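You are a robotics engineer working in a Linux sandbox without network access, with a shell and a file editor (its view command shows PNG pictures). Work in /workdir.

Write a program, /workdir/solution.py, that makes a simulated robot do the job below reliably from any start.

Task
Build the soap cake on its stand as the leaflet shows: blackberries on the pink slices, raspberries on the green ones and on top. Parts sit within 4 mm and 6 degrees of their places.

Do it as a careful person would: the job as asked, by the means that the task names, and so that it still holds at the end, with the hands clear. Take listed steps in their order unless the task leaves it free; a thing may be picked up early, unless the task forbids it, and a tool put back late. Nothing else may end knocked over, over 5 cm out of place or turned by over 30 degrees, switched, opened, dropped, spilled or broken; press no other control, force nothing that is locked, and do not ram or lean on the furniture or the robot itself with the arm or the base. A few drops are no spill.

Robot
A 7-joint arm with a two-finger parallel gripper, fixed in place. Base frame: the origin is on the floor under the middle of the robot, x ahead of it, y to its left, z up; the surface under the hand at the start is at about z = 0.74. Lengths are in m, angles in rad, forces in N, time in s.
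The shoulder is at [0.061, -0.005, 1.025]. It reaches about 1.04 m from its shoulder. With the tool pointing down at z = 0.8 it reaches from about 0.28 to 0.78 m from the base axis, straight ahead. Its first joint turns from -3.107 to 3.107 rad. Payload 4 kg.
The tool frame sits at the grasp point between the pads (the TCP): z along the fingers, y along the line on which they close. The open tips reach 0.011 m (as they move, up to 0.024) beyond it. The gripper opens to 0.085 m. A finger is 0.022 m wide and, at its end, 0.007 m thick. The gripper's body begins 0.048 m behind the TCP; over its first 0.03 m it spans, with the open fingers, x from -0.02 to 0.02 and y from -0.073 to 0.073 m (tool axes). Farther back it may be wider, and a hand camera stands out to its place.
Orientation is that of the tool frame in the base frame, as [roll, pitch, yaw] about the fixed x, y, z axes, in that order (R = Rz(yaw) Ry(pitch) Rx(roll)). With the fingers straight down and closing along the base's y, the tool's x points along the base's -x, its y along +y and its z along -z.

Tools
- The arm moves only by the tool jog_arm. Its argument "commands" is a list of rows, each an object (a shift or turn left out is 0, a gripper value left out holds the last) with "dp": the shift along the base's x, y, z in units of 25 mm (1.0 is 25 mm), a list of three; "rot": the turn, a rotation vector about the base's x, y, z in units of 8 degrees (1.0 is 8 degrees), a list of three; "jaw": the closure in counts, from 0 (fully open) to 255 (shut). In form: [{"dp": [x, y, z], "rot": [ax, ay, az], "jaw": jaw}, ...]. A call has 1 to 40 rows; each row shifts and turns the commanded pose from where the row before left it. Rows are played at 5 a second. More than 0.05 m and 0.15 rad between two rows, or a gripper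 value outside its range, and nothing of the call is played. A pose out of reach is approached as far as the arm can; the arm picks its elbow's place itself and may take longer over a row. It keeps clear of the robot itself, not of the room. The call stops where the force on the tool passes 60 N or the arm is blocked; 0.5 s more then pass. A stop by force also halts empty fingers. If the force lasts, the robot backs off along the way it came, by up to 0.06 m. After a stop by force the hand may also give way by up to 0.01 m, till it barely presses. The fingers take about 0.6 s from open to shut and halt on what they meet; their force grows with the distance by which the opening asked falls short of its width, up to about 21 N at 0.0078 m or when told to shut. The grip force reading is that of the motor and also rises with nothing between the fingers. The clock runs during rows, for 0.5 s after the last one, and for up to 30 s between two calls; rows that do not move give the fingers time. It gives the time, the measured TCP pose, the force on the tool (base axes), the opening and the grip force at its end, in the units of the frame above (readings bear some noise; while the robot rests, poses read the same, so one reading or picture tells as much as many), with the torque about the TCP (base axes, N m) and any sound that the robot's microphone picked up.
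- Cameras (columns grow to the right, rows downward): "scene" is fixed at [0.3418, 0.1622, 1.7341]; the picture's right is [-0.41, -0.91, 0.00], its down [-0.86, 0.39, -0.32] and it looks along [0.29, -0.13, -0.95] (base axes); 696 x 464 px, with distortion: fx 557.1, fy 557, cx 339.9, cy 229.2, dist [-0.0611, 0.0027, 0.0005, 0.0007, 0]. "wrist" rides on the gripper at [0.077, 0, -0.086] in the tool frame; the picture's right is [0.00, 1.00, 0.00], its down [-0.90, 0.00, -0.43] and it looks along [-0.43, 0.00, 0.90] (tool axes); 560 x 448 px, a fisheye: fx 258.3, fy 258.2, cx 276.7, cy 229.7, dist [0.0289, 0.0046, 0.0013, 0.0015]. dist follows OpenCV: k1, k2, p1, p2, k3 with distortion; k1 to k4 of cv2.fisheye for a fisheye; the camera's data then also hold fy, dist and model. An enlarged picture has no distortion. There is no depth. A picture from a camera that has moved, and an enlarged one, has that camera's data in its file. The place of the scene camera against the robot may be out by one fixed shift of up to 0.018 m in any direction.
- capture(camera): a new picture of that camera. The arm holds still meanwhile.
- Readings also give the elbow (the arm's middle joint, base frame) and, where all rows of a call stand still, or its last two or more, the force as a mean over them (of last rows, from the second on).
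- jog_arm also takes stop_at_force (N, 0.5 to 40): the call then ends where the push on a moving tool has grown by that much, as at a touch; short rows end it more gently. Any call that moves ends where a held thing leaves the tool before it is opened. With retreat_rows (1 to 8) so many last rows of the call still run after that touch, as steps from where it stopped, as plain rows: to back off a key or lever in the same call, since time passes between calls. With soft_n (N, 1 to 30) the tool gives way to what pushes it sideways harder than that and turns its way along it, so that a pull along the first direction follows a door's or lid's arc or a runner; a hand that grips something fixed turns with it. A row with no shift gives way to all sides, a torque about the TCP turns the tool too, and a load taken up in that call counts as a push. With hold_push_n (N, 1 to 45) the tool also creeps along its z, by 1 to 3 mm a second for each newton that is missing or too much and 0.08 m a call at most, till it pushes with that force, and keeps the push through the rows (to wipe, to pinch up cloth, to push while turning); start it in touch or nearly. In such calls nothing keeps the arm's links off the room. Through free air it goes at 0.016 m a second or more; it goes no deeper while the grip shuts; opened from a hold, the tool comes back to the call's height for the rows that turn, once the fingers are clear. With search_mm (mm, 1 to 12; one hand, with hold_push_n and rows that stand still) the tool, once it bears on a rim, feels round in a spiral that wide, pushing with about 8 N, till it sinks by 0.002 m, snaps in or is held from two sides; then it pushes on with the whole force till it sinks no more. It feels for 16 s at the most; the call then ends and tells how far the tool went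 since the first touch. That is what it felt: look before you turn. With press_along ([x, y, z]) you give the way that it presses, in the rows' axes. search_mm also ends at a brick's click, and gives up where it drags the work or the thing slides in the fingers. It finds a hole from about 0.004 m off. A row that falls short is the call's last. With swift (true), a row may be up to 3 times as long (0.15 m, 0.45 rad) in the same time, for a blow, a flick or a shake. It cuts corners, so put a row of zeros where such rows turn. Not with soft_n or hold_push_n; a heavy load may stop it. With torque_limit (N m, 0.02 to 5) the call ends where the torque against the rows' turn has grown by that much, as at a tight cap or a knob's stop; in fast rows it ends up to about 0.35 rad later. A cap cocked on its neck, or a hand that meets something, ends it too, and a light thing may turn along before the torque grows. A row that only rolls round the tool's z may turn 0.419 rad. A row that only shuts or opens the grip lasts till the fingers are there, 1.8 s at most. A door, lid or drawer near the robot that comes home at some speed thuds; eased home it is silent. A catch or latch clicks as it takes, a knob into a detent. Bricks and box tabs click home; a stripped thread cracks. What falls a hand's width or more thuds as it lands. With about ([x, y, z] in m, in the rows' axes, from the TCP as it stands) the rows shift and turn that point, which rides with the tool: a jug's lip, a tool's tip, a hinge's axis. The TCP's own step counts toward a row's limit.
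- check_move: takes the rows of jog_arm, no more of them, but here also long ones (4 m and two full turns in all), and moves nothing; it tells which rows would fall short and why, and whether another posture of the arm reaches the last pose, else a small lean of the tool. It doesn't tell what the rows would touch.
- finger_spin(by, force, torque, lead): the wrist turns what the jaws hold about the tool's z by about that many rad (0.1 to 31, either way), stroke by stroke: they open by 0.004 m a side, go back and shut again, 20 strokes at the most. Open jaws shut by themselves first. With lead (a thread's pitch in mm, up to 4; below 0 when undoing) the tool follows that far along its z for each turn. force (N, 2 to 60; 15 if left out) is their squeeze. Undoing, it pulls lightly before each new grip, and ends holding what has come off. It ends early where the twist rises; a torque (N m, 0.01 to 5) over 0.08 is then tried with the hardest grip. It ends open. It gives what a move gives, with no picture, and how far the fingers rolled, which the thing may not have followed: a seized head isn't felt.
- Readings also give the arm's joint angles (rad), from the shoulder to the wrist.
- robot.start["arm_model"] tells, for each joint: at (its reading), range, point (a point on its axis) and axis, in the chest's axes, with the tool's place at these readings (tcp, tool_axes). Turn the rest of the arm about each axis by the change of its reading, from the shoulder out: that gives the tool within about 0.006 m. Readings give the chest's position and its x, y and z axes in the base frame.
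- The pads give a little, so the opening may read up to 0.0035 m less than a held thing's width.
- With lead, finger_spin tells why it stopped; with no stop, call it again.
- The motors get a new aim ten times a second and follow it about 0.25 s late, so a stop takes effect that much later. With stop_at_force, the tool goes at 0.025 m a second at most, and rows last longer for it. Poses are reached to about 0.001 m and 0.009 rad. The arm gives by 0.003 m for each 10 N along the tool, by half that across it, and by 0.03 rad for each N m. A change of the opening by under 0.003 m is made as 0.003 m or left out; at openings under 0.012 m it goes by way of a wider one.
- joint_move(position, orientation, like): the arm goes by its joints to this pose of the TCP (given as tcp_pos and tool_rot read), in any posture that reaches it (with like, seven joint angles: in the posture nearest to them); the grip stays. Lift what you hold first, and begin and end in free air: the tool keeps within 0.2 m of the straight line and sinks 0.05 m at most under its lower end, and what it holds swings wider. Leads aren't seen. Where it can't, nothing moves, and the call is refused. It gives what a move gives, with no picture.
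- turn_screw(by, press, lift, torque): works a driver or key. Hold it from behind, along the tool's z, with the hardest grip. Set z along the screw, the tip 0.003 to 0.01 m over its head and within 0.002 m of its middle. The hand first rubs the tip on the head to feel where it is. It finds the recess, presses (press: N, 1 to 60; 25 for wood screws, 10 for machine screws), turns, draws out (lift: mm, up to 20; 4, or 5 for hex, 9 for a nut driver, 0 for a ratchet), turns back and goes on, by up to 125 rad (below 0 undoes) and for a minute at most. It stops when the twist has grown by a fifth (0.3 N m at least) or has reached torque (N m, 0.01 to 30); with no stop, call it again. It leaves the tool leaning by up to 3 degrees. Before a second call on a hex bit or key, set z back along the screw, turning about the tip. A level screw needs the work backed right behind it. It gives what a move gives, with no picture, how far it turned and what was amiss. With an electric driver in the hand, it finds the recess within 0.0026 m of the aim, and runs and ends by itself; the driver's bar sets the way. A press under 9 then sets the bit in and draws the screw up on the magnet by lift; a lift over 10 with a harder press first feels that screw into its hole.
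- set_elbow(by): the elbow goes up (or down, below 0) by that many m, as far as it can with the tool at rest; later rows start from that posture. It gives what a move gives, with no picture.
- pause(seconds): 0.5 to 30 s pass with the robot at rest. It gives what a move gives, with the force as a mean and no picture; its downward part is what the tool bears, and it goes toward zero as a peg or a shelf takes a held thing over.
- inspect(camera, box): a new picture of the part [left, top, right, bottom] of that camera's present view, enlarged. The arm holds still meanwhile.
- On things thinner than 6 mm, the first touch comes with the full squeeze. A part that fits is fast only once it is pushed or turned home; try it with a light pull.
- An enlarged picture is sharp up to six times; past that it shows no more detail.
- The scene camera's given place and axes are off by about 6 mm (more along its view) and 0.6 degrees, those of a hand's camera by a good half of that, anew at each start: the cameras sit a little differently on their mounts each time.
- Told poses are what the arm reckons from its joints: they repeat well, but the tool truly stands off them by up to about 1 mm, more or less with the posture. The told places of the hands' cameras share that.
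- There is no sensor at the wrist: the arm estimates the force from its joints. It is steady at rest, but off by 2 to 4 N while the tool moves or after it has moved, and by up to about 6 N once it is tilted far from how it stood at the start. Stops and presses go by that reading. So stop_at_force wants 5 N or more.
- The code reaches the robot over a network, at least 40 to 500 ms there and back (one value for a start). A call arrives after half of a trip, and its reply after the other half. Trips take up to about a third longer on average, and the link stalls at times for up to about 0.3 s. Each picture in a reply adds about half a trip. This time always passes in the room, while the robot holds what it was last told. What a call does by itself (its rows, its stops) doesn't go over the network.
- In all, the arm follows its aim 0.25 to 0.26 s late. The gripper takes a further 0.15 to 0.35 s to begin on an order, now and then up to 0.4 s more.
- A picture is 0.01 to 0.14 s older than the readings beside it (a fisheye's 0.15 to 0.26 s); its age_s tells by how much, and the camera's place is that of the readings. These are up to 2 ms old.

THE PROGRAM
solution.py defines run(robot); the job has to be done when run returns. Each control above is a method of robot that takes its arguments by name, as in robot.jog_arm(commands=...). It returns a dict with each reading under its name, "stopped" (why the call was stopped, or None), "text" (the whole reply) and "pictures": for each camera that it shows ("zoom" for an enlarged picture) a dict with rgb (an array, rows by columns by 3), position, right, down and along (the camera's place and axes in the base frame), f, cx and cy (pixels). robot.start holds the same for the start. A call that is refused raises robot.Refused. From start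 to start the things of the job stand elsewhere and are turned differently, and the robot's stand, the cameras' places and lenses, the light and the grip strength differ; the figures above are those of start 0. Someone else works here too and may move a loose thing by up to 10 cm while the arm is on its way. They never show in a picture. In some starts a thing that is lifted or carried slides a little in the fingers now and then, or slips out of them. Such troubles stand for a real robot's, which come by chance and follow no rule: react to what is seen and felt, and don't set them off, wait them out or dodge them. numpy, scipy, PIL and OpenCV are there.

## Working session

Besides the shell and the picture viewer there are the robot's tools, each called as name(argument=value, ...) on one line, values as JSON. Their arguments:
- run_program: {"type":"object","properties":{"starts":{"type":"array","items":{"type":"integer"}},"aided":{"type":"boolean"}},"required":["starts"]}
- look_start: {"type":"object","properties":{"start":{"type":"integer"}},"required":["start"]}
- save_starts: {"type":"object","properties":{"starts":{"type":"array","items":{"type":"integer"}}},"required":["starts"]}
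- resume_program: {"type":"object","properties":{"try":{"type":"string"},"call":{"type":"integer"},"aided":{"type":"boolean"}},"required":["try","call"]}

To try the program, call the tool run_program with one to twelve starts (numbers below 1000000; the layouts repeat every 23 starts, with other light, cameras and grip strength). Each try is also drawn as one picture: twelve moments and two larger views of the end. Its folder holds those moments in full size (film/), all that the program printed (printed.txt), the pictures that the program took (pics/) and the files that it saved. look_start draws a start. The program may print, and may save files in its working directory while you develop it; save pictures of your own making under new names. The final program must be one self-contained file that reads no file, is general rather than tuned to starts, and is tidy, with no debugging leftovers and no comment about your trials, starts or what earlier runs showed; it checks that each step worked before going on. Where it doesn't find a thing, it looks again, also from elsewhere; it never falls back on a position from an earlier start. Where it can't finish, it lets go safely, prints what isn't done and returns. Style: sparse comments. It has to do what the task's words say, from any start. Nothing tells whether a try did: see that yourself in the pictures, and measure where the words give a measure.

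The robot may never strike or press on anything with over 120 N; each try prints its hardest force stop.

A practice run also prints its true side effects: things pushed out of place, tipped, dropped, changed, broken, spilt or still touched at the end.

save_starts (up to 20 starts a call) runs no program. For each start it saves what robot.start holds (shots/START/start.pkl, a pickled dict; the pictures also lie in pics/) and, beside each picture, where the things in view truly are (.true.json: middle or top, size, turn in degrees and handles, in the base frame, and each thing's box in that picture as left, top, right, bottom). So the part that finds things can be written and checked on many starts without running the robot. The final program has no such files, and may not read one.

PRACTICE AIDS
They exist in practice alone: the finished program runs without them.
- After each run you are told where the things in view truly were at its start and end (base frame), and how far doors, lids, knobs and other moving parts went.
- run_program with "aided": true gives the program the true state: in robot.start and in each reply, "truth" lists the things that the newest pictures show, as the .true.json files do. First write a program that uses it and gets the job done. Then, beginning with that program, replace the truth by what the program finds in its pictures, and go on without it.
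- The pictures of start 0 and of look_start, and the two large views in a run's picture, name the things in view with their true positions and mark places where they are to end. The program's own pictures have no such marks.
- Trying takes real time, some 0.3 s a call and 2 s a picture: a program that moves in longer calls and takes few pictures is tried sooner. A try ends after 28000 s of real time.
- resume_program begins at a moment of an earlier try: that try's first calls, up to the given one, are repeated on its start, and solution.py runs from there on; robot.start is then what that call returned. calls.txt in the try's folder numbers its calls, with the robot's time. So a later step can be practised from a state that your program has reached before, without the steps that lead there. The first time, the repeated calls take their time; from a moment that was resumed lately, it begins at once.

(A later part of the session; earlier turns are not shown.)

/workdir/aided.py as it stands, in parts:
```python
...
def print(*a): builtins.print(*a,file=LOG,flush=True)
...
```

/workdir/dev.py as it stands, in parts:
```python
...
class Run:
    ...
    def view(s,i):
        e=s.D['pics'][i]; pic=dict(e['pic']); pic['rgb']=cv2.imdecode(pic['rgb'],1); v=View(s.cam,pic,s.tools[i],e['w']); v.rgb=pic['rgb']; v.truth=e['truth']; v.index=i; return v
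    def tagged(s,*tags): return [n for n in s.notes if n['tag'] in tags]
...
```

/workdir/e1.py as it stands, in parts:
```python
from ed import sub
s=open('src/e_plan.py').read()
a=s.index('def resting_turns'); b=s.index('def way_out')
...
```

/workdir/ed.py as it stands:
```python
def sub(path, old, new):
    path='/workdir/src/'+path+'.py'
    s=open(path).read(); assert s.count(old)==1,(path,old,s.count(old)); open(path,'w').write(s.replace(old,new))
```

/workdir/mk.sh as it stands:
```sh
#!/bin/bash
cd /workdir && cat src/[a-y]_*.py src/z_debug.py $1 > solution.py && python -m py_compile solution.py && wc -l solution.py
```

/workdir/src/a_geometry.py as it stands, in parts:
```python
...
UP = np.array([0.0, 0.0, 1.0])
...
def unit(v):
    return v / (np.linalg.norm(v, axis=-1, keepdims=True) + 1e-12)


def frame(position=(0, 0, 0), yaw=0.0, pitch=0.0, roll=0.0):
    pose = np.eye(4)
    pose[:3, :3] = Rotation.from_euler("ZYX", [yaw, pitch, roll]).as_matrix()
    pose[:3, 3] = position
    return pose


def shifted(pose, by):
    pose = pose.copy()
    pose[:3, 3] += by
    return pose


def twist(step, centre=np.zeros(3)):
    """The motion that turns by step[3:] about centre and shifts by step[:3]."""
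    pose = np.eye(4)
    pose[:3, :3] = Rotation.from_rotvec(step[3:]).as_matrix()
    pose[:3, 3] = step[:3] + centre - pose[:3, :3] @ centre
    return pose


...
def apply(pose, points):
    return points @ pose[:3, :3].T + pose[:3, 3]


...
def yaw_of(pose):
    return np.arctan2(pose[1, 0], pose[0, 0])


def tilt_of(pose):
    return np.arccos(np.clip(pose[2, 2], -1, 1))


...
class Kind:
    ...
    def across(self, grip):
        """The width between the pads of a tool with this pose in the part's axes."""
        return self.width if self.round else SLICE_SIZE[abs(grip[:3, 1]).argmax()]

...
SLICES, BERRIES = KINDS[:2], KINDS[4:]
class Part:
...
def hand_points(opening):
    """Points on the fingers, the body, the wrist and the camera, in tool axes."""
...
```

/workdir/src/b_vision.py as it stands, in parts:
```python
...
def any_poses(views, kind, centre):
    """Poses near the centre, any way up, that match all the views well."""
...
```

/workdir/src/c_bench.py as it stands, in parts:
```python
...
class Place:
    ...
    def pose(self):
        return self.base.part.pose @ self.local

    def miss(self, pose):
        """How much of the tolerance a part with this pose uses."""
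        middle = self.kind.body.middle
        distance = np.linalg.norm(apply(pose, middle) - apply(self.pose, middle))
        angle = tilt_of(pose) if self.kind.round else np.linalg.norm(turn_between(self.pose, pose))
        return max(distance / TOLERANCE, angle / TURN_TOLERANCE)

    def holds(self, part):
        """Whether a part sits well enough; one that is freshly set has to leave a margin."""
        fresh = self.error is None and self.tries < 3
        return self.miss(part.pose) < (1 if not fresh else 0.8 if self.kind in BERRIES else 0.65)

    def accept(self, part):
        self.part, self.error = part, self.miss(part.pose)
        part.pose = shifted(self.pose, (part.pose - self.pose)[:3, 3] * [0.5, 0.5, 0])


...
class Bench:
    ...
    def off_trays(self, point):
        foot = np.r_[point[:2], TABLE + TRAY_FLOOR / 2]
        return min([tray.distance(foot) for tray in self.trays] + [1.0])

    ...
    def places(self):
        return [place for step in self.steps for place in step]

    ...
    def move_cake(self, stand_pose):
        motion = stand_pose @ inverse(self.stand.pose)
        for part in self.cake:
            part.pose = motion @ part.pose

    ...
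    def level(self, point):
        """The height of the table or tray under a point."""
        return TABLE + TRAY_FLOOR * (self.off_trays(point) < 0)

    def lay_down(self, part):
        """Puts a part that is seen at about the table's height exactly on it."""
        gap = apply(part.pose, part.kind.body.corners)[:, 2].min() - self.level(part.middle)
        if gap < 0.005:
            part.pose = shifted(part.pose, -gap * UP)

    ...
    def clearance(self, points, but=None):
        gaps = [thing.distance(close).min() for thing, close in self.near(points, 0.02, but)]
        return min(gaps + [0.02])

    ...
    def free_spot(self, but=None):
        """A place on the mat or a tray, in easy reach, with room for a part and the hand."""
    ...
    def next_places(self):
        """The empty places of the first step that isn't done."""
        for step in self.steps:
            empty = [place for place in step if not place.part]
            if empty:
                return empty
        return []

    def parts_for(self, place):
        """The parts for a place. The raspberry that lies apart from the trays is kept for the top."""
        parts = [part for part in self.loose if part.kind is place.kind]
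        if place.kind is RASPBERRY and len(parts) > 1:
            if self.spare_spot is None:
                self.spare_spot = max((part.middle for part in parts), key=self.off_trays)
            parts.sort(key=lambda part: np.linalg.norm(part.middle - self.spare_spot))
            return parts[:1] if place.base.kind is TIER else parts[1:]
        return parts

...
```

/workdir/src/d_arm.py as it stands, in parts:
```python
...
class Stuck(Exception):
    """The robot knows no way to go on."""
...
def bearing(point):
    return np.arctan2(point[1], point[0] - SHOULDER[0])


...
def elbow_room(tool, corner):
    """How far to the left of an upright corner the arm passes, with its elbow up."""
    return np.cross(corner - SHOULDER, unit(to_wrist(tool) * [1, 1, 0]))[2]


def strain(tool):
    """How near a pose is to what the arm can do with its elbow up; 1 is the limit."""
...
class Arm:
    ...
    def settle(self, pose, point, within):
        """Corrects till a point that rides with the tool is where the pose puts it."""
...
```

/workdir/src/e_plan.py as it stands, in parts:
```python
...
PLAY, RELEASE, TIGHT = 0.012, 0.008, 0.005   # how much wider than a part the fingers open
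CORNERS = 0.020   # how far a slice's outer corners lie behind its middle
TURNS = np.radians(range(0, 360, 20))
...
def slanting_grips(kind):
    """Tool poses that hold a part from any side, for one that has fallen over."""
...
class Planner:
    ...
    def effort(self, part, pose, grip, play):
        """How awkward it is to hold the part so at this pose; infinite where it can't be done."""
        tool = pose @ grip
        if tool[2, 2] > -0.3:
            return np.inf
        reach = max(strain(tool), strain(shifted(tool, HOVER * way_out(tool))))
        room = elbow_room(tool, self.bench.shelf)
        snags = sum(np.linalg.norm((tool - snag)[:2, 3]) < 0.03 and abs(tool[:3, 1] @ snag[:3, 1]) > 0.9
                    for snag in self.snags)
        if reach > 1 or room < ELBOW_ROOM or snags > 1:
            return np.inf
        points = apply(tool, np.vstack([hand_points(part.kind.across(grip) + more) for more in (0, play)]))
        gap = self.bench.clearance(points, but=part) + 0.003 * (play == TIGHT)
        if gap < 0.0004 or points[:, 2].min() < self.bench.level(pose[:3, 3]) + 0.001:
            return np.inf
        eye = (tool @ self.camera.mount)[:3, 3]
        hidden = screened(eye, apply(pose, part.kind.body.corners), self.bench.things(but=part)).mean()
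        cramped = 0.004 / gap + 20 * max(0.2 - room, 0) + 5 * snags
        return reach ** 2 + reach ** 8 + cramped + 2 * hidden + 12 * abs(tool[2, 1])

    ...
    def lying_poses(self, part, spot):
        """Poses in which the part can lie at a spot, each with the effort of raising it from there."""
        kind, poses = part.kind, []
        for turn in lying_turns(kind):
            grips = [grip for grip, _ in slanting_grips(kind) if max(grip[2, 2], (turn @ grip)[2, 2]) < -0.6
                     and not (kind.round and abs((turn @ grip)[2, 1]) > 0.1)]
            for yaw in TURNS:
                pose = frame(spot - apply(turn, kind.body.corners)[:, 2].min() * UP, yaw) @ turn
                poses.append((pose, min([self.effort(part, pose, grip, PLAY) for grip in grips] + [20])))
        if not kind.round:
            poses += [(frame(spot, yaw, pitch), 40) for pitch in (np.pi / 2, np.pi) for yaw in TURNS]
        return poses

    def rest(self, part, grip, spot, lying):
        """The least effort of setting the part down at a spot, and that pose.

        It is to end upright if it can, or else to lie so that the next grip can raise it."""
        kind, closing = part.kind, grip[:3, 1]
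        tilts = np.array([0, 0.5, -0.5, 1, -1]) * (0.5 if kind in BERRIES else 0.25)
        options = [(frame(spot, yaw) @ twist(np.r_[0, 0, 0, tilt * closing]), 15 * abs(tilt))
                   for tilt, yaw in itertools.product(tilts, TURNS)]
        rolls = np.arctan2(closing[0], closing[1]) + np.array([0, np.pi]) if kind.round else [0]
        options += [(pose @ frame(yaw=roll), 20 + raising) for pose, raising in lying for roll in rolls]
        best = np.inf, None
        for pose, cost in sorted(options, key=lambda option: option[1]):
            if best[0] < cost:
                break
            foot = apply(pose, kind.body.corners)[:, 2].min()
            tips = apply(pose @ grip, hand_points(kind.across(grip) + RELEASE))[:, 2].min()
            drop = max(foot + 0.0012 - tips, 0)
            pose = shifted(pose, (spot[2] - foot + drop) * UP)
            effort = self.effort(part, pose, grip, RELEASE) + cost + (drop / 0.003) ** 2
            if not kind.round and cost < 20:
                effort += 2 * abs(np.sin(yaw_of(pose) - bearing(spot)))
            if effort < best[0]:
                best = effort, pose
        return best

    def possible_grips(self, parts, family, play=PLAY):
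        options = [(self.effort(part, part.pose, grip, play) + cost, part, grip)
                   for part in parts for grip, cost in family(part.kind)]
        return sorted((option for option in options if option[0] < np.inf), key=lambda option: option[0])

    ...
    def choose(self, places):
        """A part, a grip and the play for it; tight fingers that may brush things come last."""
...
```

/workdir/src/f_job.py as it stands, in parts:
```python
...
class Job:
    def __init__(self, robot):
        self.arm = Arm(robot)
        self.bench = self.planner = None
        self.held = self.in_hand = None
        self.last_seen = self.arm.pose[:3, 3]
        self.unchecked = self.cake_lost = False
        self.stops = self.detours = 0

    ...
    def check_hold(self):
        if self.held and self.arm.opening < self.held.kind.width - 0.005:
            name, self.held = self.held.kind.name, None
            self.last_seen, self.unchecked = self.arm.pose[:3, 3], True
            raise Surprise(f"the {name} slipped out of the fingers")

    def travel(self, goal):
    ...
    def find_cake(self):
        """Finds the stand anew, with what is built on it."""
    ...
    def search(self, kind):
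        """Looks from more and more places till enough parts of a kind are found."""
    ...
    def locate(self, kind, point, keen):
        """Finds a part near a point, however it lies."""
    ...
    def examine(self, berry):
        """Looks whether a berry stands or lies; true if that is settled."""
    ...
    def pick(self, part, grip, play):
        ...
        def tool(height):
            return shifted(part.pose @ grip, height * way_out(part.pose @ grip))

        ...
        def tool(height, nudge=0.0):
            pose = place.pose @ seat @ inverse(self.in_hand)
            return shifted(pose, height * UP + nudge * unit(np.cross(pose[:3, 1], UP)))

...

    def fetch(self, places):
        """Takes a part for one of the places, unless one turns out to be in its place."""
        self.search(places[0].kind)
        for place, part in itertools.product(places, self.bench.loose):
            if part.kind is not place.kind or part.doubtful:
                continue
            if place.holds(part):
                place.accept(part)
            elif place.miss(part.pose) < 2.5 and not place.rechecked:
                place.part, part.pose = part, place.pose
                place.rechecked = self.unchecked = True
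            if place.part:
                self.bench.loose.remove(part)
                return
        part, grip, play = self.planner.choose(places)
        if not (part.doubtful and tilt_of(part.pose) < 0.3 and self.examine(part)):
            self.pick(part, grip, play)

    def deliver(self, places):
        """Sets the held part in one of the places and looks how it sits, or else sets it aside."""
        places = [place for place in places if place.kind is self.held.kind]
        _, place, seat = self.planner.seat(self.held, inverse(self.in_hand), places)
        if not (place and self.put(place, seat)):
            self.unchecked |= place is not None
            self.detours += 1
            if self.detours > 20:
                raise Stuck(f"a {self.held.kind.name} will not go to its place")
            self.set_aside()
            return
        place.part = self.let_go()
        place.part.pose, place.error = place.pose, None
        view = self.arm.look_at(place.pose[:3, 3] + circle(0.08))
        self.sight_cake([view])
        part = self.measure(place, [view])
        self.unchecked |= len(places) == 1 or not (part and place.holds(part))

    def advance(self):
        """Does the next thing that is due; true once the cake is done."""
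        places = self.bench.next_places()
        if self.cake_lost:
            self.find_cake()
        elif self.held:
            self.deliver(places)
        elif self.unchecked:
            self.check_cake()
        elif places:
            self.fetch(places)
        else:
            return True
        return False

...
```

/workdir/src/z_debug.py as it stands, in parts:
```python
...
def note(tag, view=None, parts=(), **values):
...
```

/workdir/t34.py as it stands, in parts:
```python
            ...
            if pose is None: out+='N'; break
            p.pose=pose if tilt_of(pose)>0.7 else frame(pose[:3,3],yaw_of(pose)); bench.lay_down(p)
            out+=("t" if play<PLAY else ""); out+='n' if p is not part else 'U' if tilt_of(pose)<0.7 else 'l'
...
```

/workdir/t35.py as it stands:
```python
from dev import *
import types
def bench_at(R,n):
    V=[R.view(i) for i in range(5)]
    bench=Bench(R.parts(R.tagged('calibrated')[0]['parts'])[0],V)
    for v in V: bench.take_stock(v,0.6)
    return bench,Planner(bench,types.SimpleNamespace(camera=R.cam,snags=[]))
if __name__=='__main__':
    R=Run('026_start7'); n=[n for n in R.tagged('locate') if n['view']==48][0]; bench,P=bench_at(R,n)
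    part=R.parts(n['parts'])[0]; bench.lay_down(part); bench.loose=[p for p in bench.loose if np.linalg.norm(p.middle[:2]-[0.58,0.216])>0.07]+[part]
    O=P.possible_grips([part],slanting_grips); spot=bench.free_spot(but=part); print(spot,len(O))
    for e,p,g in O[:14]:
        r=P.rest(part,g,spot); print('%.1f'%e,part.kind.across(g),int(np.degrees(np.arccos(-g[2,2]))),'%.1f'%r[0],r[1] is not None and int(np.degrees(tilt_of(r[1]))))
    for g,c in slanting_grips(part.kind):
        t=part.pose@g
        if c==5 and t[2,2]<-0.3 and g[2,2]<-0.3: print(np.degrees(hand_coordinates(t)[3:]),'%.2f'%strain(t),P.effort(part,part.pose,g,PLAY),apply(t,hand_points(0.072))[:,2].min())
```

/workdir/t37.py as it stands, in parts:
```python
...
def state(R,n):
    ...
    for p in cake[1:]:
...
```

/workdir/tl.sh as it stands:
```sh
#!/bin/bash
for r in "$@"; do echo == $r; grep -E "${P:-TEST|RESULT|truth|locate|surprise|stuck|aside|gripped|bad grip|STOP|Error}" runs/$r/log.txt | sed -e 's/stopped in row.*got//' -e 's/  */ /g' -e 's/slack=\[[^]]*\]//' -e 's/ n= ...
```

```bash
cd /workdir && ./tl.sh 028_start25 028_start31 028_start34 028_start26 028_start29 | sed -e 's/c[0-9]* G 0.052[0-9]*  lean=0|//g' | cut -c1-900
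```

```text
== 028_start25
c156 G 0.0524  lean=0
TEST kind=green slice at=[39.0 -39.8 112.5]|c159 !the slipped out of the fingers|c184 locate v50 [634, -19, 812.3] match=0.77 tilt=13.34|c235 G 0.0552  lean=0.15
TEST kind=core at=[-0.4 0.1 188.6]|c238 !the core slipped out of the fingers|c266 locate v71 core [602, 17, 791.9] match=0.58 tilt=12.86|c302 locate v84 core [634, 373, 739.8] match=0.14 tilt=89.75|c320 locate v90 core [598, -5, 780.3] match=0.56 tilt=110.98|c352 stuck why=a core is not to be found|
== 028_start31
c49 G 0.0524  lean=0
TEST kind=pink slice at=[-20.6 131.1 115.9]|c52 !the slipped out of the fingers|c80 locate v22 [607, 123, 777.3] match=0.94 tilt=12.67|c110 G 0.0524  lean=0.30|c127 G 0.0524  lean=0.30|c175 G 0.0524  lean=0
TEST kind=green slice at=[-9.0 47.8 156.9]|c178 !the slipped out of the fingers|c203 locate v55 [531, 93, 771.4] match=0.95 tilt=106.47|c256 G 0.0545  lean=1.57|c263 aside [513, -268, 769.8] tilt=89.98|c277 locate v73 [512, -269, 769.9] match=0.89 tilt=89.87|c287 G 0.0545  lean=1.57|c294 aside [479, -262, 769.8] tilt=89.96|c309 locate v81 [480, -263, 769.7] match=0.90 tilt=90.06|c319 G 0.0545  lean=1.57|c325 aside [479, -262, 769.9] tilt=89.97|c340 locate v89 [480, -263, 769.7] match=0.90 tilt=90.08|c351 G 0.0545  lean=1.57|c357 aside [479, -262, 769.7] tilt=90.14|c374 locate v97 [480, -263, 769.6] match=0.89 tilt=90.17|c385 G 0.0545  lean=1.57|c391 aside [479, -263, 769.8] tilt=89.80|c406 locate v105 [478, -260, 769.3] match=0.90 tilt=90.20|c415 G 0.0545  lean=1.57|c421 aside [479, -262, 769.8] tilt=89.92|c438 locate v113 [480, -263, 769.4] match=0.90 tilt=90.15|c448 G 0.0545  lean=1.57
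== 028_start34
c33 STOP|c33 !the slipped out of the fingers|c148 G 0.0524  lean=0
TEST kind=green slice at=[-33.9 44.3 151.3]|c151 !the slipped out of the fingers|c175 locate v47 [550, 77, 813.6] match=0.94 tilt=0.32|c203 G 0.0524  lean=0
TEST kind=green slice at=[44.8 33.8 158.5]|c206 !the slipped out of the fingers|c234 locate v62 [630, 68, 814.2] match=0.91 tilt=0.99|c271 G 0.0559  lean=0.15|c272 STOP|c272 !the core slipped out of the fingers|c295 G 0.0559  lean=0.15|c323 G 0.0388  lean=0.15|c348 G 0.0198  lean=1.49e-08|c366 G 0.0209  lean=1.49e-08|c381 G 0.0194  lean=0.15|c399 G 0.0198  lean=0.30|c427 G 0.0209  lean=0|c443 !the raspberry is not where it was|c455 G 0.0209  lean=0.15|c470 G 0.0198  lean=0.15
TEST kind=raspberry at=[-33.8 43.8 190.4]|c474 !the raspberry slipped out of the fingers|c500 locate v140 raspberry [548, 77, 845.2] match=0.94 tilt=0|c523 G 0.0209  lean=0.30|c536 aside raspberry [540, -197, 756.1] tilt=0.10|c571 G 0.0194  lean=0|c604 G 0.0167  lean=1.49e-08|c605 STOP|c605 !the raspberry slipped out of the fingers|c629 locate v179 raspberry [550, 77, 845.2] match=0.94 tilt=0|c652 G 0.0167  lean=1.49e-08|c653 STOP|c653 !the raspberry slipped out of the fingers|c678 locate v194 raspberry [550, 77, 845.4] match=0.95 tilt=0|c701 G 0.0167  lean=1.49e-08|c702 STOP|c702 !the raspberry slipped out of the fingers|c728 locate v209 raspberry [550, 78, 845.6] match=0.93 tilt=0|c751 G 0.0167  lean=1.49e-08|c752 STOP|c752 !the raspberry slipped out of the fingers|c777 locate v224 raspberry [550, 80, 845.3] match=0.94 tilt=0|c801 G 0.0167  lean=1.49e-08|c802 STOP|c802 !the raspberry s
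== 028_start26
c73 G 0.0525  lean=0
TEST kind=pink slice at=[52.4 -23.1 155.7]|c76 !the slipped out of the fingers|c100 locate v27 [647, 118, 816.1] match=0.96 tilt=5.64|c120 STOP|c203 G 0.0525  lean=0
TEST kind=green slice at=[-51.9 -40.3 157.8]|c206 !the slipped out of the fingers|c231 locate v60 [542, 89, 867.7] match=0.94 tilt=0.16|c301 G 0.0555  lean=0.15
TEST kind=core at=[0.1 -1.0 189.2]|c304 !the core slipped out of the fingers|c330 locate v83 core [589, 125, 795.5] match=0.57 tilt=12.99|c368 locate v96 core [637, 471, 764.0] match=0.15 tilt=32.73|c376 locate v99 core [631, 472, 776.9] match=0.15 tilt=81.08|c400 locate v105 core [595, 140, 808.8] match=0.56 tilt=33.75|c400 stuck why=no core can be taken|
== 028_start29
c92 STOP|c92 !the slipped out of the fingers|c151 G 0.0524  lean=0
TEST kind=green slice at=[-21.1 -63.9 158.6]|c155 !the slipped out of the fingers|c180 locate v47 [507, -46, 765.7] match=0.88 tilt=90.41|c228 G 0.0524  lean=0
TEST kind=green slice at=[39.1 39.0 158.7]|c231 !the slipped out of the fingers|c259 locate v67 [644, 72, 814.2] match=0.72 tilt=2.06|c278 G 0.0543  lean=1.57|c295 aside [567, -169, 763.7] tilt=89.87|c314 locate v78 [567, -169, 763.0] match=0.93 tilt=90.25|c324 G 0.0524  lean=1.05|c329 STOP|c330 !the free spot is taken|c338 aside [420, 306, 767.1] tilt=0.24|c374 !the core is not where it was|c385 G 0.0552  lean=0.15|c424 G 0.0548  lean=0
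TEST kind=core at=[-2.5 -0.4 181.6]|c427 !the core slipped out of the fingers|c452 locate v115 core [608, 34, 811.8] match=0.56 tilt=16.46|c465 locate v119 core [608, 365, 754.1] match=0.18 tilt=95.14|c479 locate v123 core [396, 359, 735.1] match=0.17 tilt=77.33|c490 locate v126 core [469, 365, 745.2] match=0.13 tilt=87.25|c508 !the arm could not follow|c521 locate v132 core [611, 25, 803.9] match=0.56 tilt=24.01|c534 locate v136 core [593, 370, 744.9] match=0.19 tilt=69.91|c548 locate v140 core [403, 362, 734.9] match=0.16 tilt=67.72|c557 locate v143 core [452, 378, 718.8] match=0.13 tilt=117.60|c574 !the arm could not follow|c587 locate v149 core [611, 52, 785.2] match=0.59 tilt=49.22|c600 locate v153 core [602, 369, 752.6] match=0.16 tilt=61.52|c614 locate v157 core [400, 418, 720.0] match=0.17 tilt=76.31|c623 locate v160 core [467, 371, 734.8] match=0.16 tilt=90.28|c640 !the arm coul
```

```bash
cd /workdir && python - <<'E'
from ed import sub
sub('f_job','''        parts = [Part(kind, pose) for pose in any_poses(views, kind, centre)]
''','''        poses = [place.pose for place in bench.next_places() if place.kind is kind]
        poses = [pose for pose in poses if np.linalg.norm((pose[:3, 3] - centre)[:2]) < 0.03]
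        parts = [Part(kind, pose) for pose in (*poses, *any_poses(views, kind, centre))]
''')
E
cat > t40.py <<'E'
from t37 import *
import builtins
def relocate(R,n):
    bench,P=state(R,n); job=Job.__new__(Job); job.bench=bench; kind=KIND[n['parts'][0][0]]
    V=[R.view(n['view']+k) for k in range(n['values']['n'])]; job.look_round=lambda *a:V; out=[]
    globals_=Job.locate.__globals__; globals_['note']=lambda tag,view=None,parts=(),**kw: out.append((tag,parts,kw))
    job.locate(kind,None,False); tag,parts,kw=out[-1]
    pl=[p for p in bench.next_places() if p.kind is kind]
    print(n['view'],kind.name,(parts[0].middle*1000).round(),'match %.2f (was %.2f) tilt %.1f'%(kw['match'],n['values']['match'],kw['tilt']),'miss %.2f'%min([p.miss(parts[0].pose) for p in pl]+[99]))
if __name__=='__main__':
    for r in sys.argv[1:]:
        R=Run(r); print(r)
        for n in [n for n in R.tagged('locate') if n['values']['match']>0.3][:5]: relocate(R,n)
E
python t40.py 028_start25 028_start26 028_start29; sed -n '/^c47[0-9]/,/^c65[0-9]/p' runs/028_start34/log.txt | grep -E "foot|gripped|misplaced|locate|aside|put|surprise|measure.*n=1" | cut -c1-170 | head -24
```

```text
028_start25
50 green slice [638. -18. 813.] match 0.91 (was 0.77) tilt 0.7 miss 0.13
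71 core [598.  21. 824.] match 0.86 (was 0.58) tilt 0.6 miss 0.14
90 core [598.  21. 824.] match 0.84 (was 0.56) tilt 0.3 miss 0.17
028_start26
27 pink slice [648. 118. 816.] match 0.96 (was 0.96) tilt 5.6 miss 3.35
60 green slice [542.  89. 868.] match 0.94 (was 0.94) tilt 0.2 miss 24.50
83 core [594. 129. 824.] match 0.83 (was 0.57) tilt 1.2 miss 0.24
105 core [594. 129. 824.] match 0.83 (was 0.56) tilt 0.5 miss 0.25
028_start29
47 green slice [507. -46. 766.] match 0.88 (was 0.88) tilt 90.4 miss 20.45
67 green slice [645.  70. 813.] match 0.90 (was 0.72) tilt 0.2 miss 0.08
78 green slice [ 567. -170.  764.] match 0.93 (was 0.93) tilt 90.3 miss 41.90
115 core [604.  33. 825.] match 0.80 (was 0.56) tilt 1.0 miss 0.53
132 core [604.  33. 824.] match 0.84 (was 0.56) tilt 1.2 miss 0.51
c470 gripped    opening=0.0198 slack=[0.4 0.4 -0.1] lean=0.15
c474 surprise    why=the raspberry slipped out of the fingers
c485 measure v136 green slice [551.0, 77.1, 814.2] n=3 edges=0.99 share=0.78 seen=1.00 miss=[-0.4 0.6 0.9] used=0.26
c485 measure v136 green slice [541.1, -1.0, 813.8] n=3 edges=0.90 share=0.95 seen=1.00 miss=[0.1 -0.1 0.5] used=0.14
c485 measure v136 tier [586.0, 33.0, 872.2] n=3 edges=0.92 share=0.87 seen=1.00 miss=[0.5 0.7 -0.5] used=0.24
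c485 measure v136 blackberry [642.1, 25.6, 843.8] n=3 edges=0.94 share=0.92 seen=1.00 miss=[0.2 0.2 0.0] used=0.08031
c485 measure v136 blackberry [592.6, 89.3, 844.7] n=3 edges=1.00 share=0.97 seen=1.00 miss=[0.1 -0.0 0.9] used=0.24
c485 measure v136 blackberry [529.1, 41.3, 844.9] n=3 edges=1.00 share=0.94 seen=1.00 miss=[-0.2 -0.4 1.2] used=0.31
c485 measure v136 blackberry [578.8, -24.0, 844.8] n=3 edges=1.00 share=0.97 seen=1.00 miss=[0.4 0.8 1.0] used=0.34
c485 measure v136 raspberry [631.8, 68.5, 844.8] n=3 edges=1.00 share=0.90 seen=1.00 miss=[0.7 -0.2 1.0] used=0.32
c485 measure v136 raspberry [621.7, -11.7, 844.8] n=3 edges=1.00 share=0.91 seen=1.00 miss=[0.4 1.5 1.0] used=0.47
c500 locate v140 raspberry [548.7, 77.0, 845.2] match=0.94 tilt=0 n=3
c513 foot v143 raspberry [727.1, 330.9, 752.6] rough=0.78 weight=0.27 n=5 yaw=28.00
c523 gripped    opening=0.0209 slack=[0.1 0.4 0.4] lean=0.30
c536 aside  raspberry [540.3, -197.1, 756.1] tilt=0.10
c546 measure v154 green slice [541.1, -0.8, 813.5] n=3 edges=0.86 share=0.93 seen=1.00 miss=[0.0 -0.2 0.3] used=0.08196
c546 measure v154 tier [586.1, 33.0, 872.0] n=3 edges=0.92 share=0.87 seen=1.00 miss=[0.3 0.4 -0.8] used=0.24
c546 measure v154 blackberry [642.4, 25.8, 844.5] n=3 edges=0.94 share=0.94 seen=1.00 miss=[0.6 0.3 0.7] used=0.24
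c546 measure v154 blackberry [592.5, 89.5, 844.7] n=3 edges=0.98 share=0.97 seen=1.00 miss=[-0.0 0.3 0.9] used=0.25
c546 measure v154 blackberry [529.1, 41.4, 844.6] n=3 edges=0.99 share=0.95 seen=1.00 miss=[-0.2 -0.2 0.9] used=0.23
c546 measure v154 blackberry [579.0, -23.9, 845.0] n=3 edges=1.00 share=0.97 seen=1.00 miss=[0.5 0.8 1.2] used=0.39
c546 measure v154 raspberry [631.8, 68.5, 844.6] n=3 edges=1.00 share=0.88 seen=1.00 miss=[0.1 -0.4 0.9] used=0.24
c546 measure v154 raspberry [621.7, -11.6, 844.6] n=3 edges=1.00 share=0.92 seen=1.00 miss=[0.5 1.2 0.9] used=0.38
c560 foot v157 raspberry [539.3, -196.4, 752.6] rough=0.80 weight=0.71 n=5 yaw=132.00
```

```bash
cd /workdir && awk '{c=substr($1,2)+0} c>=500 && c<=656' runs/028_start34/log.txt | grep -v -E "measure.*n=3|cake " | sed -e 's/stopped in row.*got//' -e 's/  */ /g' | cut -c1-140 | head -40; cat > t41.py <<'E'
from t37 import *
R=Run('028_start34'); N=[n for n in R.notes if n['tag']=='foot' and 580<n['call']<650]; n=N[0]
ims=[cv2.resize(R.view(n['view']+k).rgb,(300,300)) for k in range(n['values']['n'])]
cv2.imwrite('v.png',np.hstack(ims)[...,::-1])
E
python t41.py
```

```text
c500 locate v140 raspberry [548.7, 77.0, 845.2] match=0.94 tilt=0 n=3
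c513 foot v143 raspberry [727.1, 330.9, 752.6] rough=0.78 weight=0.27 n=5 yaw=28.00
c518 sight v148 raspberry [725.9, 330.5, 754.5] share=0.98 edges=1.00
c520 sight v149 raspberry [725.8, 330.7, 754.5] share=0.97 edges=1.00
c522 sight v150 raspberry [725.6, 331.0, 754.5] share=0.87 edges=0.96
c523 gripped opening=0.0209 slack=[0.1 0.4 0.4] lean=0.30
c525 held v151 raspberry [539.7, -2.3, 865.6] shift=[4.3 0.0 1.3]
c529 held v152 raspberry [540.3, -197.2, 824.4] shift=[4.3 0.0 1.3]
c532 held v153 raspberry [540.3, -197.0, 824.6] shift=[4.3 0.0 1.3]
c536 aside raspberry [540.3, -197.1, 756.1] tilt=0.10
c560 foot v157 raspberry [539.3, -196.4, 752.6] rough=0.80 weight=0.71 n=5 yaw=132.00
c566 sight v162 raspberry [540.0, -197.4, 754.5] share=0.97 edges=0.99
c568 sight v163 raspberry [540.1, -197.2, 754.5] share=0.94 edges=0.98
c570 sight v164 raspberry [539.9, -196.9, 754.5] share=0.88 edges=0.98
c571 gripped opening=0.0194 slack=[-0.4 -0.6 0.2] lean=0
c574 held v165 raspberry [539.5, -1.5, 866.2] shift=[0.5 -0.0 0.0]
c577 put short=[-0.9 0.1 0.5] entry=4.00
c580 measure v166 raspberry [538.6, -1.8, 843.6] n=1 edges=1.00 share=0.93 seen=1.00 miss=[0.8 -1.0 -0.0] used=0.31
c594 foot v167 raspberry [548.3, 78.5, 842.7] rough=0.69 weight=0.17 n=5 yaw=92.00
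c599 sight v172 raspberry [548.3, 77.3, 844.5] share=0.94 edges=1.00
c601 sight v173 raspberry [548.0, 77.2, 844.5] share=0.93 edges=0.97
c603 sight v174 raspberry [548.0, 77.6, 844.5] share=0.84 edges=0.93
c604 gripped opening=0.0167 slack=[-0.5 0.2 0.9] lean=1.49e-08
c605 STOP jog_arm stopped in row 2: the held thing left the tool; the commanded pose is now the measured one [0.5478, 0.0781, 0.9055] [2.6, 
c605 surprise why=the raspberry slipped out of the fingers
c619 search v178 raspberry [725.1, 109.5, 750.5] kind=raspberry lacks=True
c629 locate v179 raspberry [550.5, 77.3, 845.2] match=0.94 tilt=0 n=3
c642 foot v182 raspberry [549.0, 76.8, 842.7] rough=0.68 weight=0.17 n=5 yaw=-152.00
c647 sight v187 raspberry [550.2, 77.7, 844.6] share=0.96 edges=1.00
c649 sight v188 raspberry [549.8, 77.7, 844.6] share=0.94 edges=1.00
c651 sight v189 raspberry [550.2, 77.9, 844.6] share=0.91 edges=0.92
c652 gripped opening=0.0167 slack=[0.4 0.0 1.1] lean=1.49e-08
c653 STOP jog_arm stopped in row 3: the held thing left the tool; the commanded pose is now the measured one [0.5498, 0.0766, 0.9085] [1.0, 
c653 surprise why=the raspberry slipped out of the fingers
```

View /workdir/v.png

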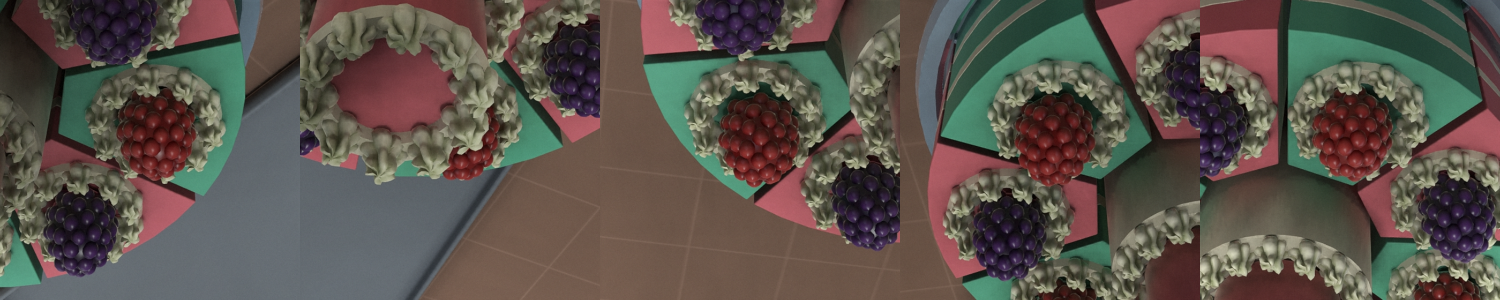

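```bash
cd /workdir && sed -n '601,607p' runs/028_start34/calls.txt | cut -c1-150; cat > solution.py <<'E'
import numpy as np
def run(robot):
    s=robot.start; print(s['tcp_pos'],s['grip_width'])
    r=robot.jog_arm(commands=[{"dp":[0,0,-0.04]}]*10,stop_at_force=5); print(r['stopped'],r['tcp_pos'],r['force'])
    r=robot.pause(seconds=0.5); print(r['tcp_pos'],r['force']); z0=r['tcp_pos'][2]
    for up in (0.0005,0.001):
        r=robot.jog_arm(commands=[{"dp":[0,0,(z0+up-r['tcp_pos'][2])/0.025]},{}]); print(up,r['tcp_pos'],r['force'])
        r=robot.jog_arm(commands=[{"jaw":255},{}]); print(r['grip_width'],r['tcp_pos'],r['force'])
        r=robot.jog_arm(commands=[{"dp":[0,0,0.2]}]*5+[{}]*3); print(r['stopped'],r['grip_width'])
        if r['grip_width']>0.012: break
        r=robot.jog_arm(commands=[{"jaw":160},{}])
    r=robot.jog_arm(commands=[{"dp":[0,0,1]}]*2+[{"dp":[-1.5,0,0]}]*3+[{}]*3); print(r['stopped'],r['grip_width'])
E
```

```text
601 1162.2 s inspect
602 1164.9 s jog_arm
603 1165.3 s inspect
604 1167.0 s jog_arm
605 1168.3 s jog_arm
606 1172.6 s jog_arm
607 1172.8 s inspect
```

resume_program(try="028_start34", call=603)

```text
start 34: the program ran to its end; ended at 1182 s after 11 calls; force stops 0; side effects: none; picture: runs/029_start34/film.png
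truly, at the start (base frame, m): cake stand middle [0.585, 0.033, 0.766], turned -97.0 degrees; pink cake slice middle [0.518, 0.317, 0.771], turned 92.0 degrees; soap blackberry middle [0.707, 0.35, 0.754], turned -88.0 degrees; green cake slice middle [0.615, 0.32, 0.771], turned 92.0 degrees; big soap raspberry middle [0.71, 0.25, 0.754], turned -88.0 degrees; pink cake slice middle [0.523, -0.271, 0.771], turned -91.0 degrees; soap blackberry middle [0.708, 0.3, 0.754], turned -88.0 degrees; green cake slice middle [0.622, -0.176, 0.771], turned 89.0 degrees; big soap raspberry middle [0.712, 0.2, 0.754], turned -88.0 degrees; pink cake slice middle [0.62, -0.273, 0.771], turned -91.0 degrees; soap blackberry middle [0.716, -0.152, 0.754], turned -91.0 degrees; green cake slice middle [0.525, -0.173, 0.771], turned 89.0 degrees; big soap raspberry middle [0.714, -0.252, 0.754], turned -91.0 degrees; pink cake slice middle [0.618, 0.223, 0.771], turned -88.0 degrees; soap blackberry middle [0.715, -0.202, 0.754], turned -91.0 degrees; green cake slice middle [0.521, 0.219, 0.771], turned -88.0 degrees
truly, at the end (base frame, m): cake stand middle [0.585, 0.033, 0.766], turned -97.0 degrees; pink cake slice middle [0.593, 0.088, 0.813], turned 83.0 degrees; soap blackberry middle [0.529, 0.041, 0.844], turned -159.0 degrees; green cake slice middle [0.541, -0.002, 0.813], turned -143.0 degrees; big soap raspberry middle [0.539, -0.002, 0.844], turned -160.0 degrees; pink cake slice middle [0.529, 0.04, 0.813], turned 173.0 degrees; soap blackberry middle [0.579, -0.025, 0.844], turned 145.0 degrees; green cake slice middle [0.551, 0.077, 0.813], turned 128.0 degrees; big soap raspberry middle [0.622, -0.012, 0.844], turned -30.0 degrees; pink cake slice middle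 [0.641, 0.025, 0.813], turned -8.0 degrees; soap blackberry middle [0.592, 0.089, 0.844], turned -115.0 degrees; green cake slice middle [0.631, 0.068, 0.813], turned 37.0 degrees; big soap raspberry middle [0.632, 0.068, 0.844], turned -53.0 degrees; pink cake slice middle [0.578, -0.023, 0.813], turned -97.0 degrees; soap blackberry middle [0.642, 0.026, 0.844], turned 170.0 degrees; green cake slice middle [0.62, -0.012, 0.813], turned -52.0 degrees
[0.5484, 0.0779, 0.8659] 0.0323
stopped in row 6: the force on the tool changed by as much as was asked; the commanded pose now lies on the row's line, as far along as the tool got [0.5488, 0.0777, 0.8637] [1.3, 2.4, -0.3]
[0.5487, 0.0778, 0.8637] [1.4, 2.7, -0.2]
0.0005 [0.5487, 0.0778, 0.8637] [1.3, 2.7, -0.3]
0.0175 [0.5493, 0.0781, 0.8664] [4.1, 1.9, 2.7]
stopped in row 4: the held thing left the tool; the commanded pose is now the measured one 0.0
0.001 [0.5476, 0.0768, 0.8648] [0.5, 5.2, -1.1]
0.0175 [0.5482, 0.0774, 0.8662] [-0.1, 3.9, 1.2]
stopped in row 4: the held thing left the tool; the commanded pose is now the measured one 0.0
None 0.0319
```

```bash
cd /workdir && cat > t42.py <<'E'
from t37 import *
R=Run('028_start31'); n=[n for n in R.tagged('locate') if n['view']==89][0]; bench,P=state(R,n)
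part=R.parts(n['parts'])[0]; bench.lay_down(part); bench.loose.append(part)
print(part.pose[:3,:3].round(2).tolist(), bench.shelf)
O=P.possible_grips([part],slanting_grips); spot=bench.free_spot(but=part); print(spot*1000,len(O),bench.off_trays(spot)); L=P.lying_poses(part,spot)
print(np.array([c for p,c in L]).reshape(4,-1).round().astype(int))
for e,p,g in O[:8]:
    r=P.rest(part,g,spot,L); t=part.pose@g; print('%.1f'%e,part.kind.across(g),g[:3,2].round(2),t[:3,2].round(2),'%.1f'%r[0],r[1] is not None and r[1][2,:3].round(2))
for g,c in slanting_grips(part.kind):
    t=part.pose@g
    if c==8 and t[2,2]<-0.3:
        pts=apply(t,np.vstack([hand_points(0.054+m) for m in (0,PLAY)])); print(g[:3,2].round(2),'strain %.2f room %.2f gap %.4f low %.4f'%(strain(t),elbow_room(t,bench.shelf),bench.clearance(pts,part),pts[:,2].min()-0.744))
E
python t42.py
```

```text
[[-0.04, 0.64, -0.77], [0.05, -0.77, -0.64], [-1.0, -0.06, -0.0]] [ 0.2 -0.4  0. ]
[ 500. -245.  744.] 6 -0.0020000000000000018
[[20 20 20 20 20 20 20 20  6 12  6 20 20 20 20 20 20 20]
 [20 20 20 20 20 20 20 20 20 20 20 20 20 20  9 14 20 20]
 [40 40 40 40 40 40 40 40 40 40 40 40 40 40 40 40 40 40]
 [40 40 40 40 40 40 40 40 40 40 40 40 40 40 40 40 40 40]]
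8.3 0.054 [ 1.  -0.3 -0. ] [-0.2  0.2 -0.9] 60.2 [-1.  0.  0.]
8.4 0.054 [ 1. -0. -0.] [-0.   0.1 -1. ] 60.4 [-1.  0.  0.]
9.0 0.054 [ 0.9 -0.5 -0. ] [-0.3  0.4 -0.8] 60.5 [-1.  0.  0.]
9.5 0.054 [ 1.   0.3 -0. ] [ 0.1 -0.1 -1. ] 60.6 [-1.  0.  0.]
9.6 0.054 [ 1.   0.3 -0. ] [ 0.1 -0.1 -1. ] 60.2 [-1.  0.  0.]
10.1 0.054 [ 1.  0. -0.] [-0.   0.1 -1. ] 60.4 [-1.  0.  0.]
[ 0.5 -0.9 -0. ] strain 1.73 room 0.21 gap 0.0076 low -0.0261
[ 0.7 -0.7 -0. ] strain 1.35 room 0.22 gap 0.0134 low 0.0079
[ 0.9 -0.5 -0. ] strain 0.65 room 0.23 gap 0.0200 low 0.0165
[ 1.  -0.3 -0. ] strain 0.11 room 0.24 gap 0.0200 low 0.0186
[ 1. -0. -0.] strain 0.39 room 0.25 gap 0.0197 low 0.0212
[ 1.   0.3 -0. ] strain 0.91 room 0.28 gap 0.0200 low 0.0198
[ 0.9  0.5 -0. ] strain 1.33 room 0.31 gap 0.0176 low 0.0174
[ 0.7  0.7 -0. ] strain 1.73 room 0.34 gap 0.0170 low 0.0156
[ 0.5  0.9 -0. ] strain 1.72 room 0.37 gap 0.0152 low 0.0145
[ 0.3  1.  -0. ] strain 1.61 room 0.40 gap 0.0112 low 0.0142
[ 0.5 -0.9 -0. ] strain 1.73 room 0.21 gap 0.0200 low 0.0143
[ 0.7 -0.7 -0. ] strain 1.35 room 0.22 gap 0.0200 low 0.0150
[ 0.9 -0.5 -0. ] strain 1.01 room 0.23 gap 0.0200 low 0.0165
[ 1.  -0.3 -0. ] strain 1.01 room 0.24 gap 0.0200 low 0.0186
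[ 1.  0. -0.] strain 0.99 room 0.25 gap 0.0197 low 0.0212
[ 1.   0.3 -0. ] strain 0.91 room 0.28 gap 0.0200 low 0.0198
[ 0.9  0.5 -0. ] strain 1.33 room 0.31 gap 0.0176 low 0.0174
[ 0.7  0.7 -0. ] strain 1.73 room 0.34 gap 0.0170 low 0.0156
[ 0.5  0.9 -0. ] strain 1.72 room 0.37 gap 0.0097 low -0.0102
[ 0.3  1.  -0. ] strain 1.61 room 0.40 gap 0.0092 low -0.0426
```

```bash
cd /workdir && python - <<'E'
from ed import sub
sub('e_plan','''            poses += [(frame(spot, yaw, pitch), 40) for pitch in (np.pi / 2, np.pi) for yaw in TURNS]
''','''            poses += [(frame(spot, yaw, pitch), 40 + 20 * abs(np.cos(yaw - bearing(spot))))
                      for pitch in (np.pi / 2, np.pi) for yaw in TURNS]
''')
sub('e_plan','''        options += [(pose @ frame(yaw=roll), 20 + raising) for pose, raising in lying for roll in rolls]
''','''        for (pose, raising), roll, tilt in itertools.product(lying, rolls, (0, 0.5, -0.5)):
            pose = pose @ frame(yaw=roll) @ twist(np.r_[0, 0, 0, tilt * closing])
            options.append((pose, 20 + raising + 15 * abs(tilt)))
''')
sub('e_plan','''                break
            foot = apply(pose, kind.body.corners)[:, 2].min()
''','''                break
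            if (pose @ grip)[2, 2] > STEEPEST:
                continue
            foot = apply(pose, kind.body.corners)[:, 2].min()
''')
sub('e_plan','''        if tool[2, 2] > -0.3:
''','''        if tool[2, 2] > STEEPEST:
''')
s=open('src/e_plan.py').read().replace('STEEPEST','FLATTEST').replace('CORNERS = 0.020 ','FLATTEST = -0.3   # the upward part of the direction of the fingers\nCORNERS = 0.020 ')
open('src/e_plan.py','w').write(s)
E
python t42.py | sed -n 7,12p; python - <<'E'
s=open('/workdir/t34.py').read()
s=s.replace("p.pose=pose if tilt_of(pose)>0.7 else","pose=settle(p.kind,pose); p.pose=pose if tilt_of(pose)>0.7 else")
s=s.replace("cases={","""def settle(kind,pose):
    down=-pose[2,:3]
    if kind.round: cand=[UP,-UP,unit(down*[1,1,0])]
    else: cand=[UP,-UP,np.array([1.,0,0]),np.array([-.383,.924,0]),np.array([-.383,-.924,0])]
    n=max(cand,key=lambda c:c@down); w=pose[:3,:3]@n; ax=np.cross(w,-UP); a=np.arcsin(min(np.linalg.norm(ax),1))
    if kind in BERRIES: return pose
    pose=twist(np.r_[0,0,0,unit(ax)*a],apply(pose,kind.solid.middle))@pose
    return shifted(pose,(bench.level(pose[:3,3])-apply(pose,kind.body.corners)[:,2].min())*UP)
cases={""",1)
open('/workdir/t34.py','w').write(s)
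E
timeout 550 python t34.py 021_start2 10 back "slice top" "tier top"
```

```text
8.3 0.054 [ 1.  -0.3 -0. ] [-0.2  0.2 -0.9] 60.6 [-1.  0.  0.]
8.4 0.054 [ 1. -0. -0.] [-0.   0.1 -1. ] 60.8 [-1.  0.  0.]
9.0 0.054 [ 0.9 -0.5 -0. ] [-0.3  0.4 -0.8] 49.0 [-0.1  1.   0. ]
9.5 0.054 [ 1.   0.3 -0. ] [ 0.1 -0.1 -1. ] 68.0 [-0.9 -0.5  0. ]
9.6 0.054 [ 1.   0.3 -0. ] [ 0.1 -0.1 -1. ] 60.6 [-1.  0.  0.]
10.1 0.054 [ 1.  0. -0.] [-0.   0.1 -1. ] 60.8 [-1.  0.  0.]
back {'U': 3, 'lU': 7} 24s
slice top {'lU': 6, 'nntllU': 1, 'X[47  3]': 1, 'tlU': 1, 'llU': 1} 48s
tier top {'lU': 10} 80s
```

```bash
cd /workdir && python - <<'E'
from ed import sub
s=open('src/f_job.py').read()
i=s.index('    def fetch(self'); j=s.index('    def deliver')
s=s[:i]+'''    def adopt(self, part, place):
        """Leaves a part that has fallen into its place there; false if it sits too badly."""
        if part.doubtful:
            self.examine(part)
        if place.holds(part):
            place.accept(part)
        elif place.miss(part.pose) < 2.5 and not place.rechecked:
            place.part, part.pose = part, place.pose
            place.rechecked = self.unchecked = True
        else:
            return False
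        self.bench.loose.remove(part)
        return True

    def fetch(self, places):
        """Takes a part for one of the places, unless one turns out to be in its place."""
        self.search(places[0].kind)
        for place, part in itertools.product(places, self.bench.loose):
            if part.kind is place.kind and place.miss(part.pose) < 2.5 and self.adopt(part, place):
                return
        part, grip, play = self.planner.choose(places)
        if not (part.doubtful and tilt_of(part.pose) < 0.3 and self.examine(part)):
            self.pick(part, grip, play)

'''+s[j:]
open('src/f_job.py','w').write(s)
sub('c_bench','''        parts = [part for part in self.loose if part.kind is place.kind]
        if place.kind''','''        parts = [part for part in self.loose if part.kind is place.kind]
        on_cake = [part for part in parts if np.linalg.norm((part.middle - self.stand.middle)[:2]) < 0.09]
        if on_cake:
            return on_cake
        if place.kind''')
sub('c_bench','''        """The parts for a place. The raspberry that lies apart from the trays is kept for the top."""''','''        """The parts for a place; what has fallen on the cake comes first.

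        The raspberry that lies apart from the trays is kept for the top."""''')
sub('f_job','''            self.last_seen, self.unchecked = self.arm.pose[:3, 3], True
''','''            self.last_seen, self.unchecked = self.arm.pose[:3, 3], True
            self.mishaps += 1
''')
sub('f_job','''            self.detours += 1
            if self.detours > 20:
                raise Stuck(f"a {self.held.kind.name} will not go to its place")
''','''            self.mishaps += 1
''')
sub('f_job','self.stops = self.detours = 0','self.stops = self.mishaps = 0')
sub('f_job','''        if self.cake_lost:
            self.find_cake()
''','''        if self.mishaps > 25 and not self.unchecked:
            raise Stuck("too much has gone wrong")
        if self.cake_lost:
            self.find_cake()
''')
E
grep -n "spare_spot" src/*.py
```

```text
src/c_bench.py:100:        self.spare_spot, self.taken_spots = None, []
src/c_bench.py:288:            if self.spare_spot is None:
src/c_bench.py:289:                self.spare_spot = max((part.middle for part in parts), key=self.off_trays)
src/c_bench.py:290:            parts.sort(key=lambda part: np.linalg.norm(part.middle - self.spare_spot))
```

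```bash
cd /workdir && cat > x5.py <<'E'

_deliver, _count = Job.deliver, [0]


def _moved(self, places):
    _count[0] += 1
    if _count[0] in (1, 4, 8, 13, 17):
        rng = np.random.default_rng(_count[0])
        a, d = rng.uniform(0, 6.3), rng.uniform(0.015, 0.08)
        pose = self.bench.stand.pose
        self.bench.move_cake(frame(pose[:3, 3] + [d * np.cos(a), d * np.sin(a), 0], yaw_of(pose) + rng.uniform(-0.3, 0.3)))
        note("TEST", d=d, yaw=np.degrees(yaw_of(pose)), was=pose[:3, 3] * 1000)
    _deliver(self, places)


Job.deliver = _moved
E
./mk.sh x5.py
```

```text
1983 solution.py
```

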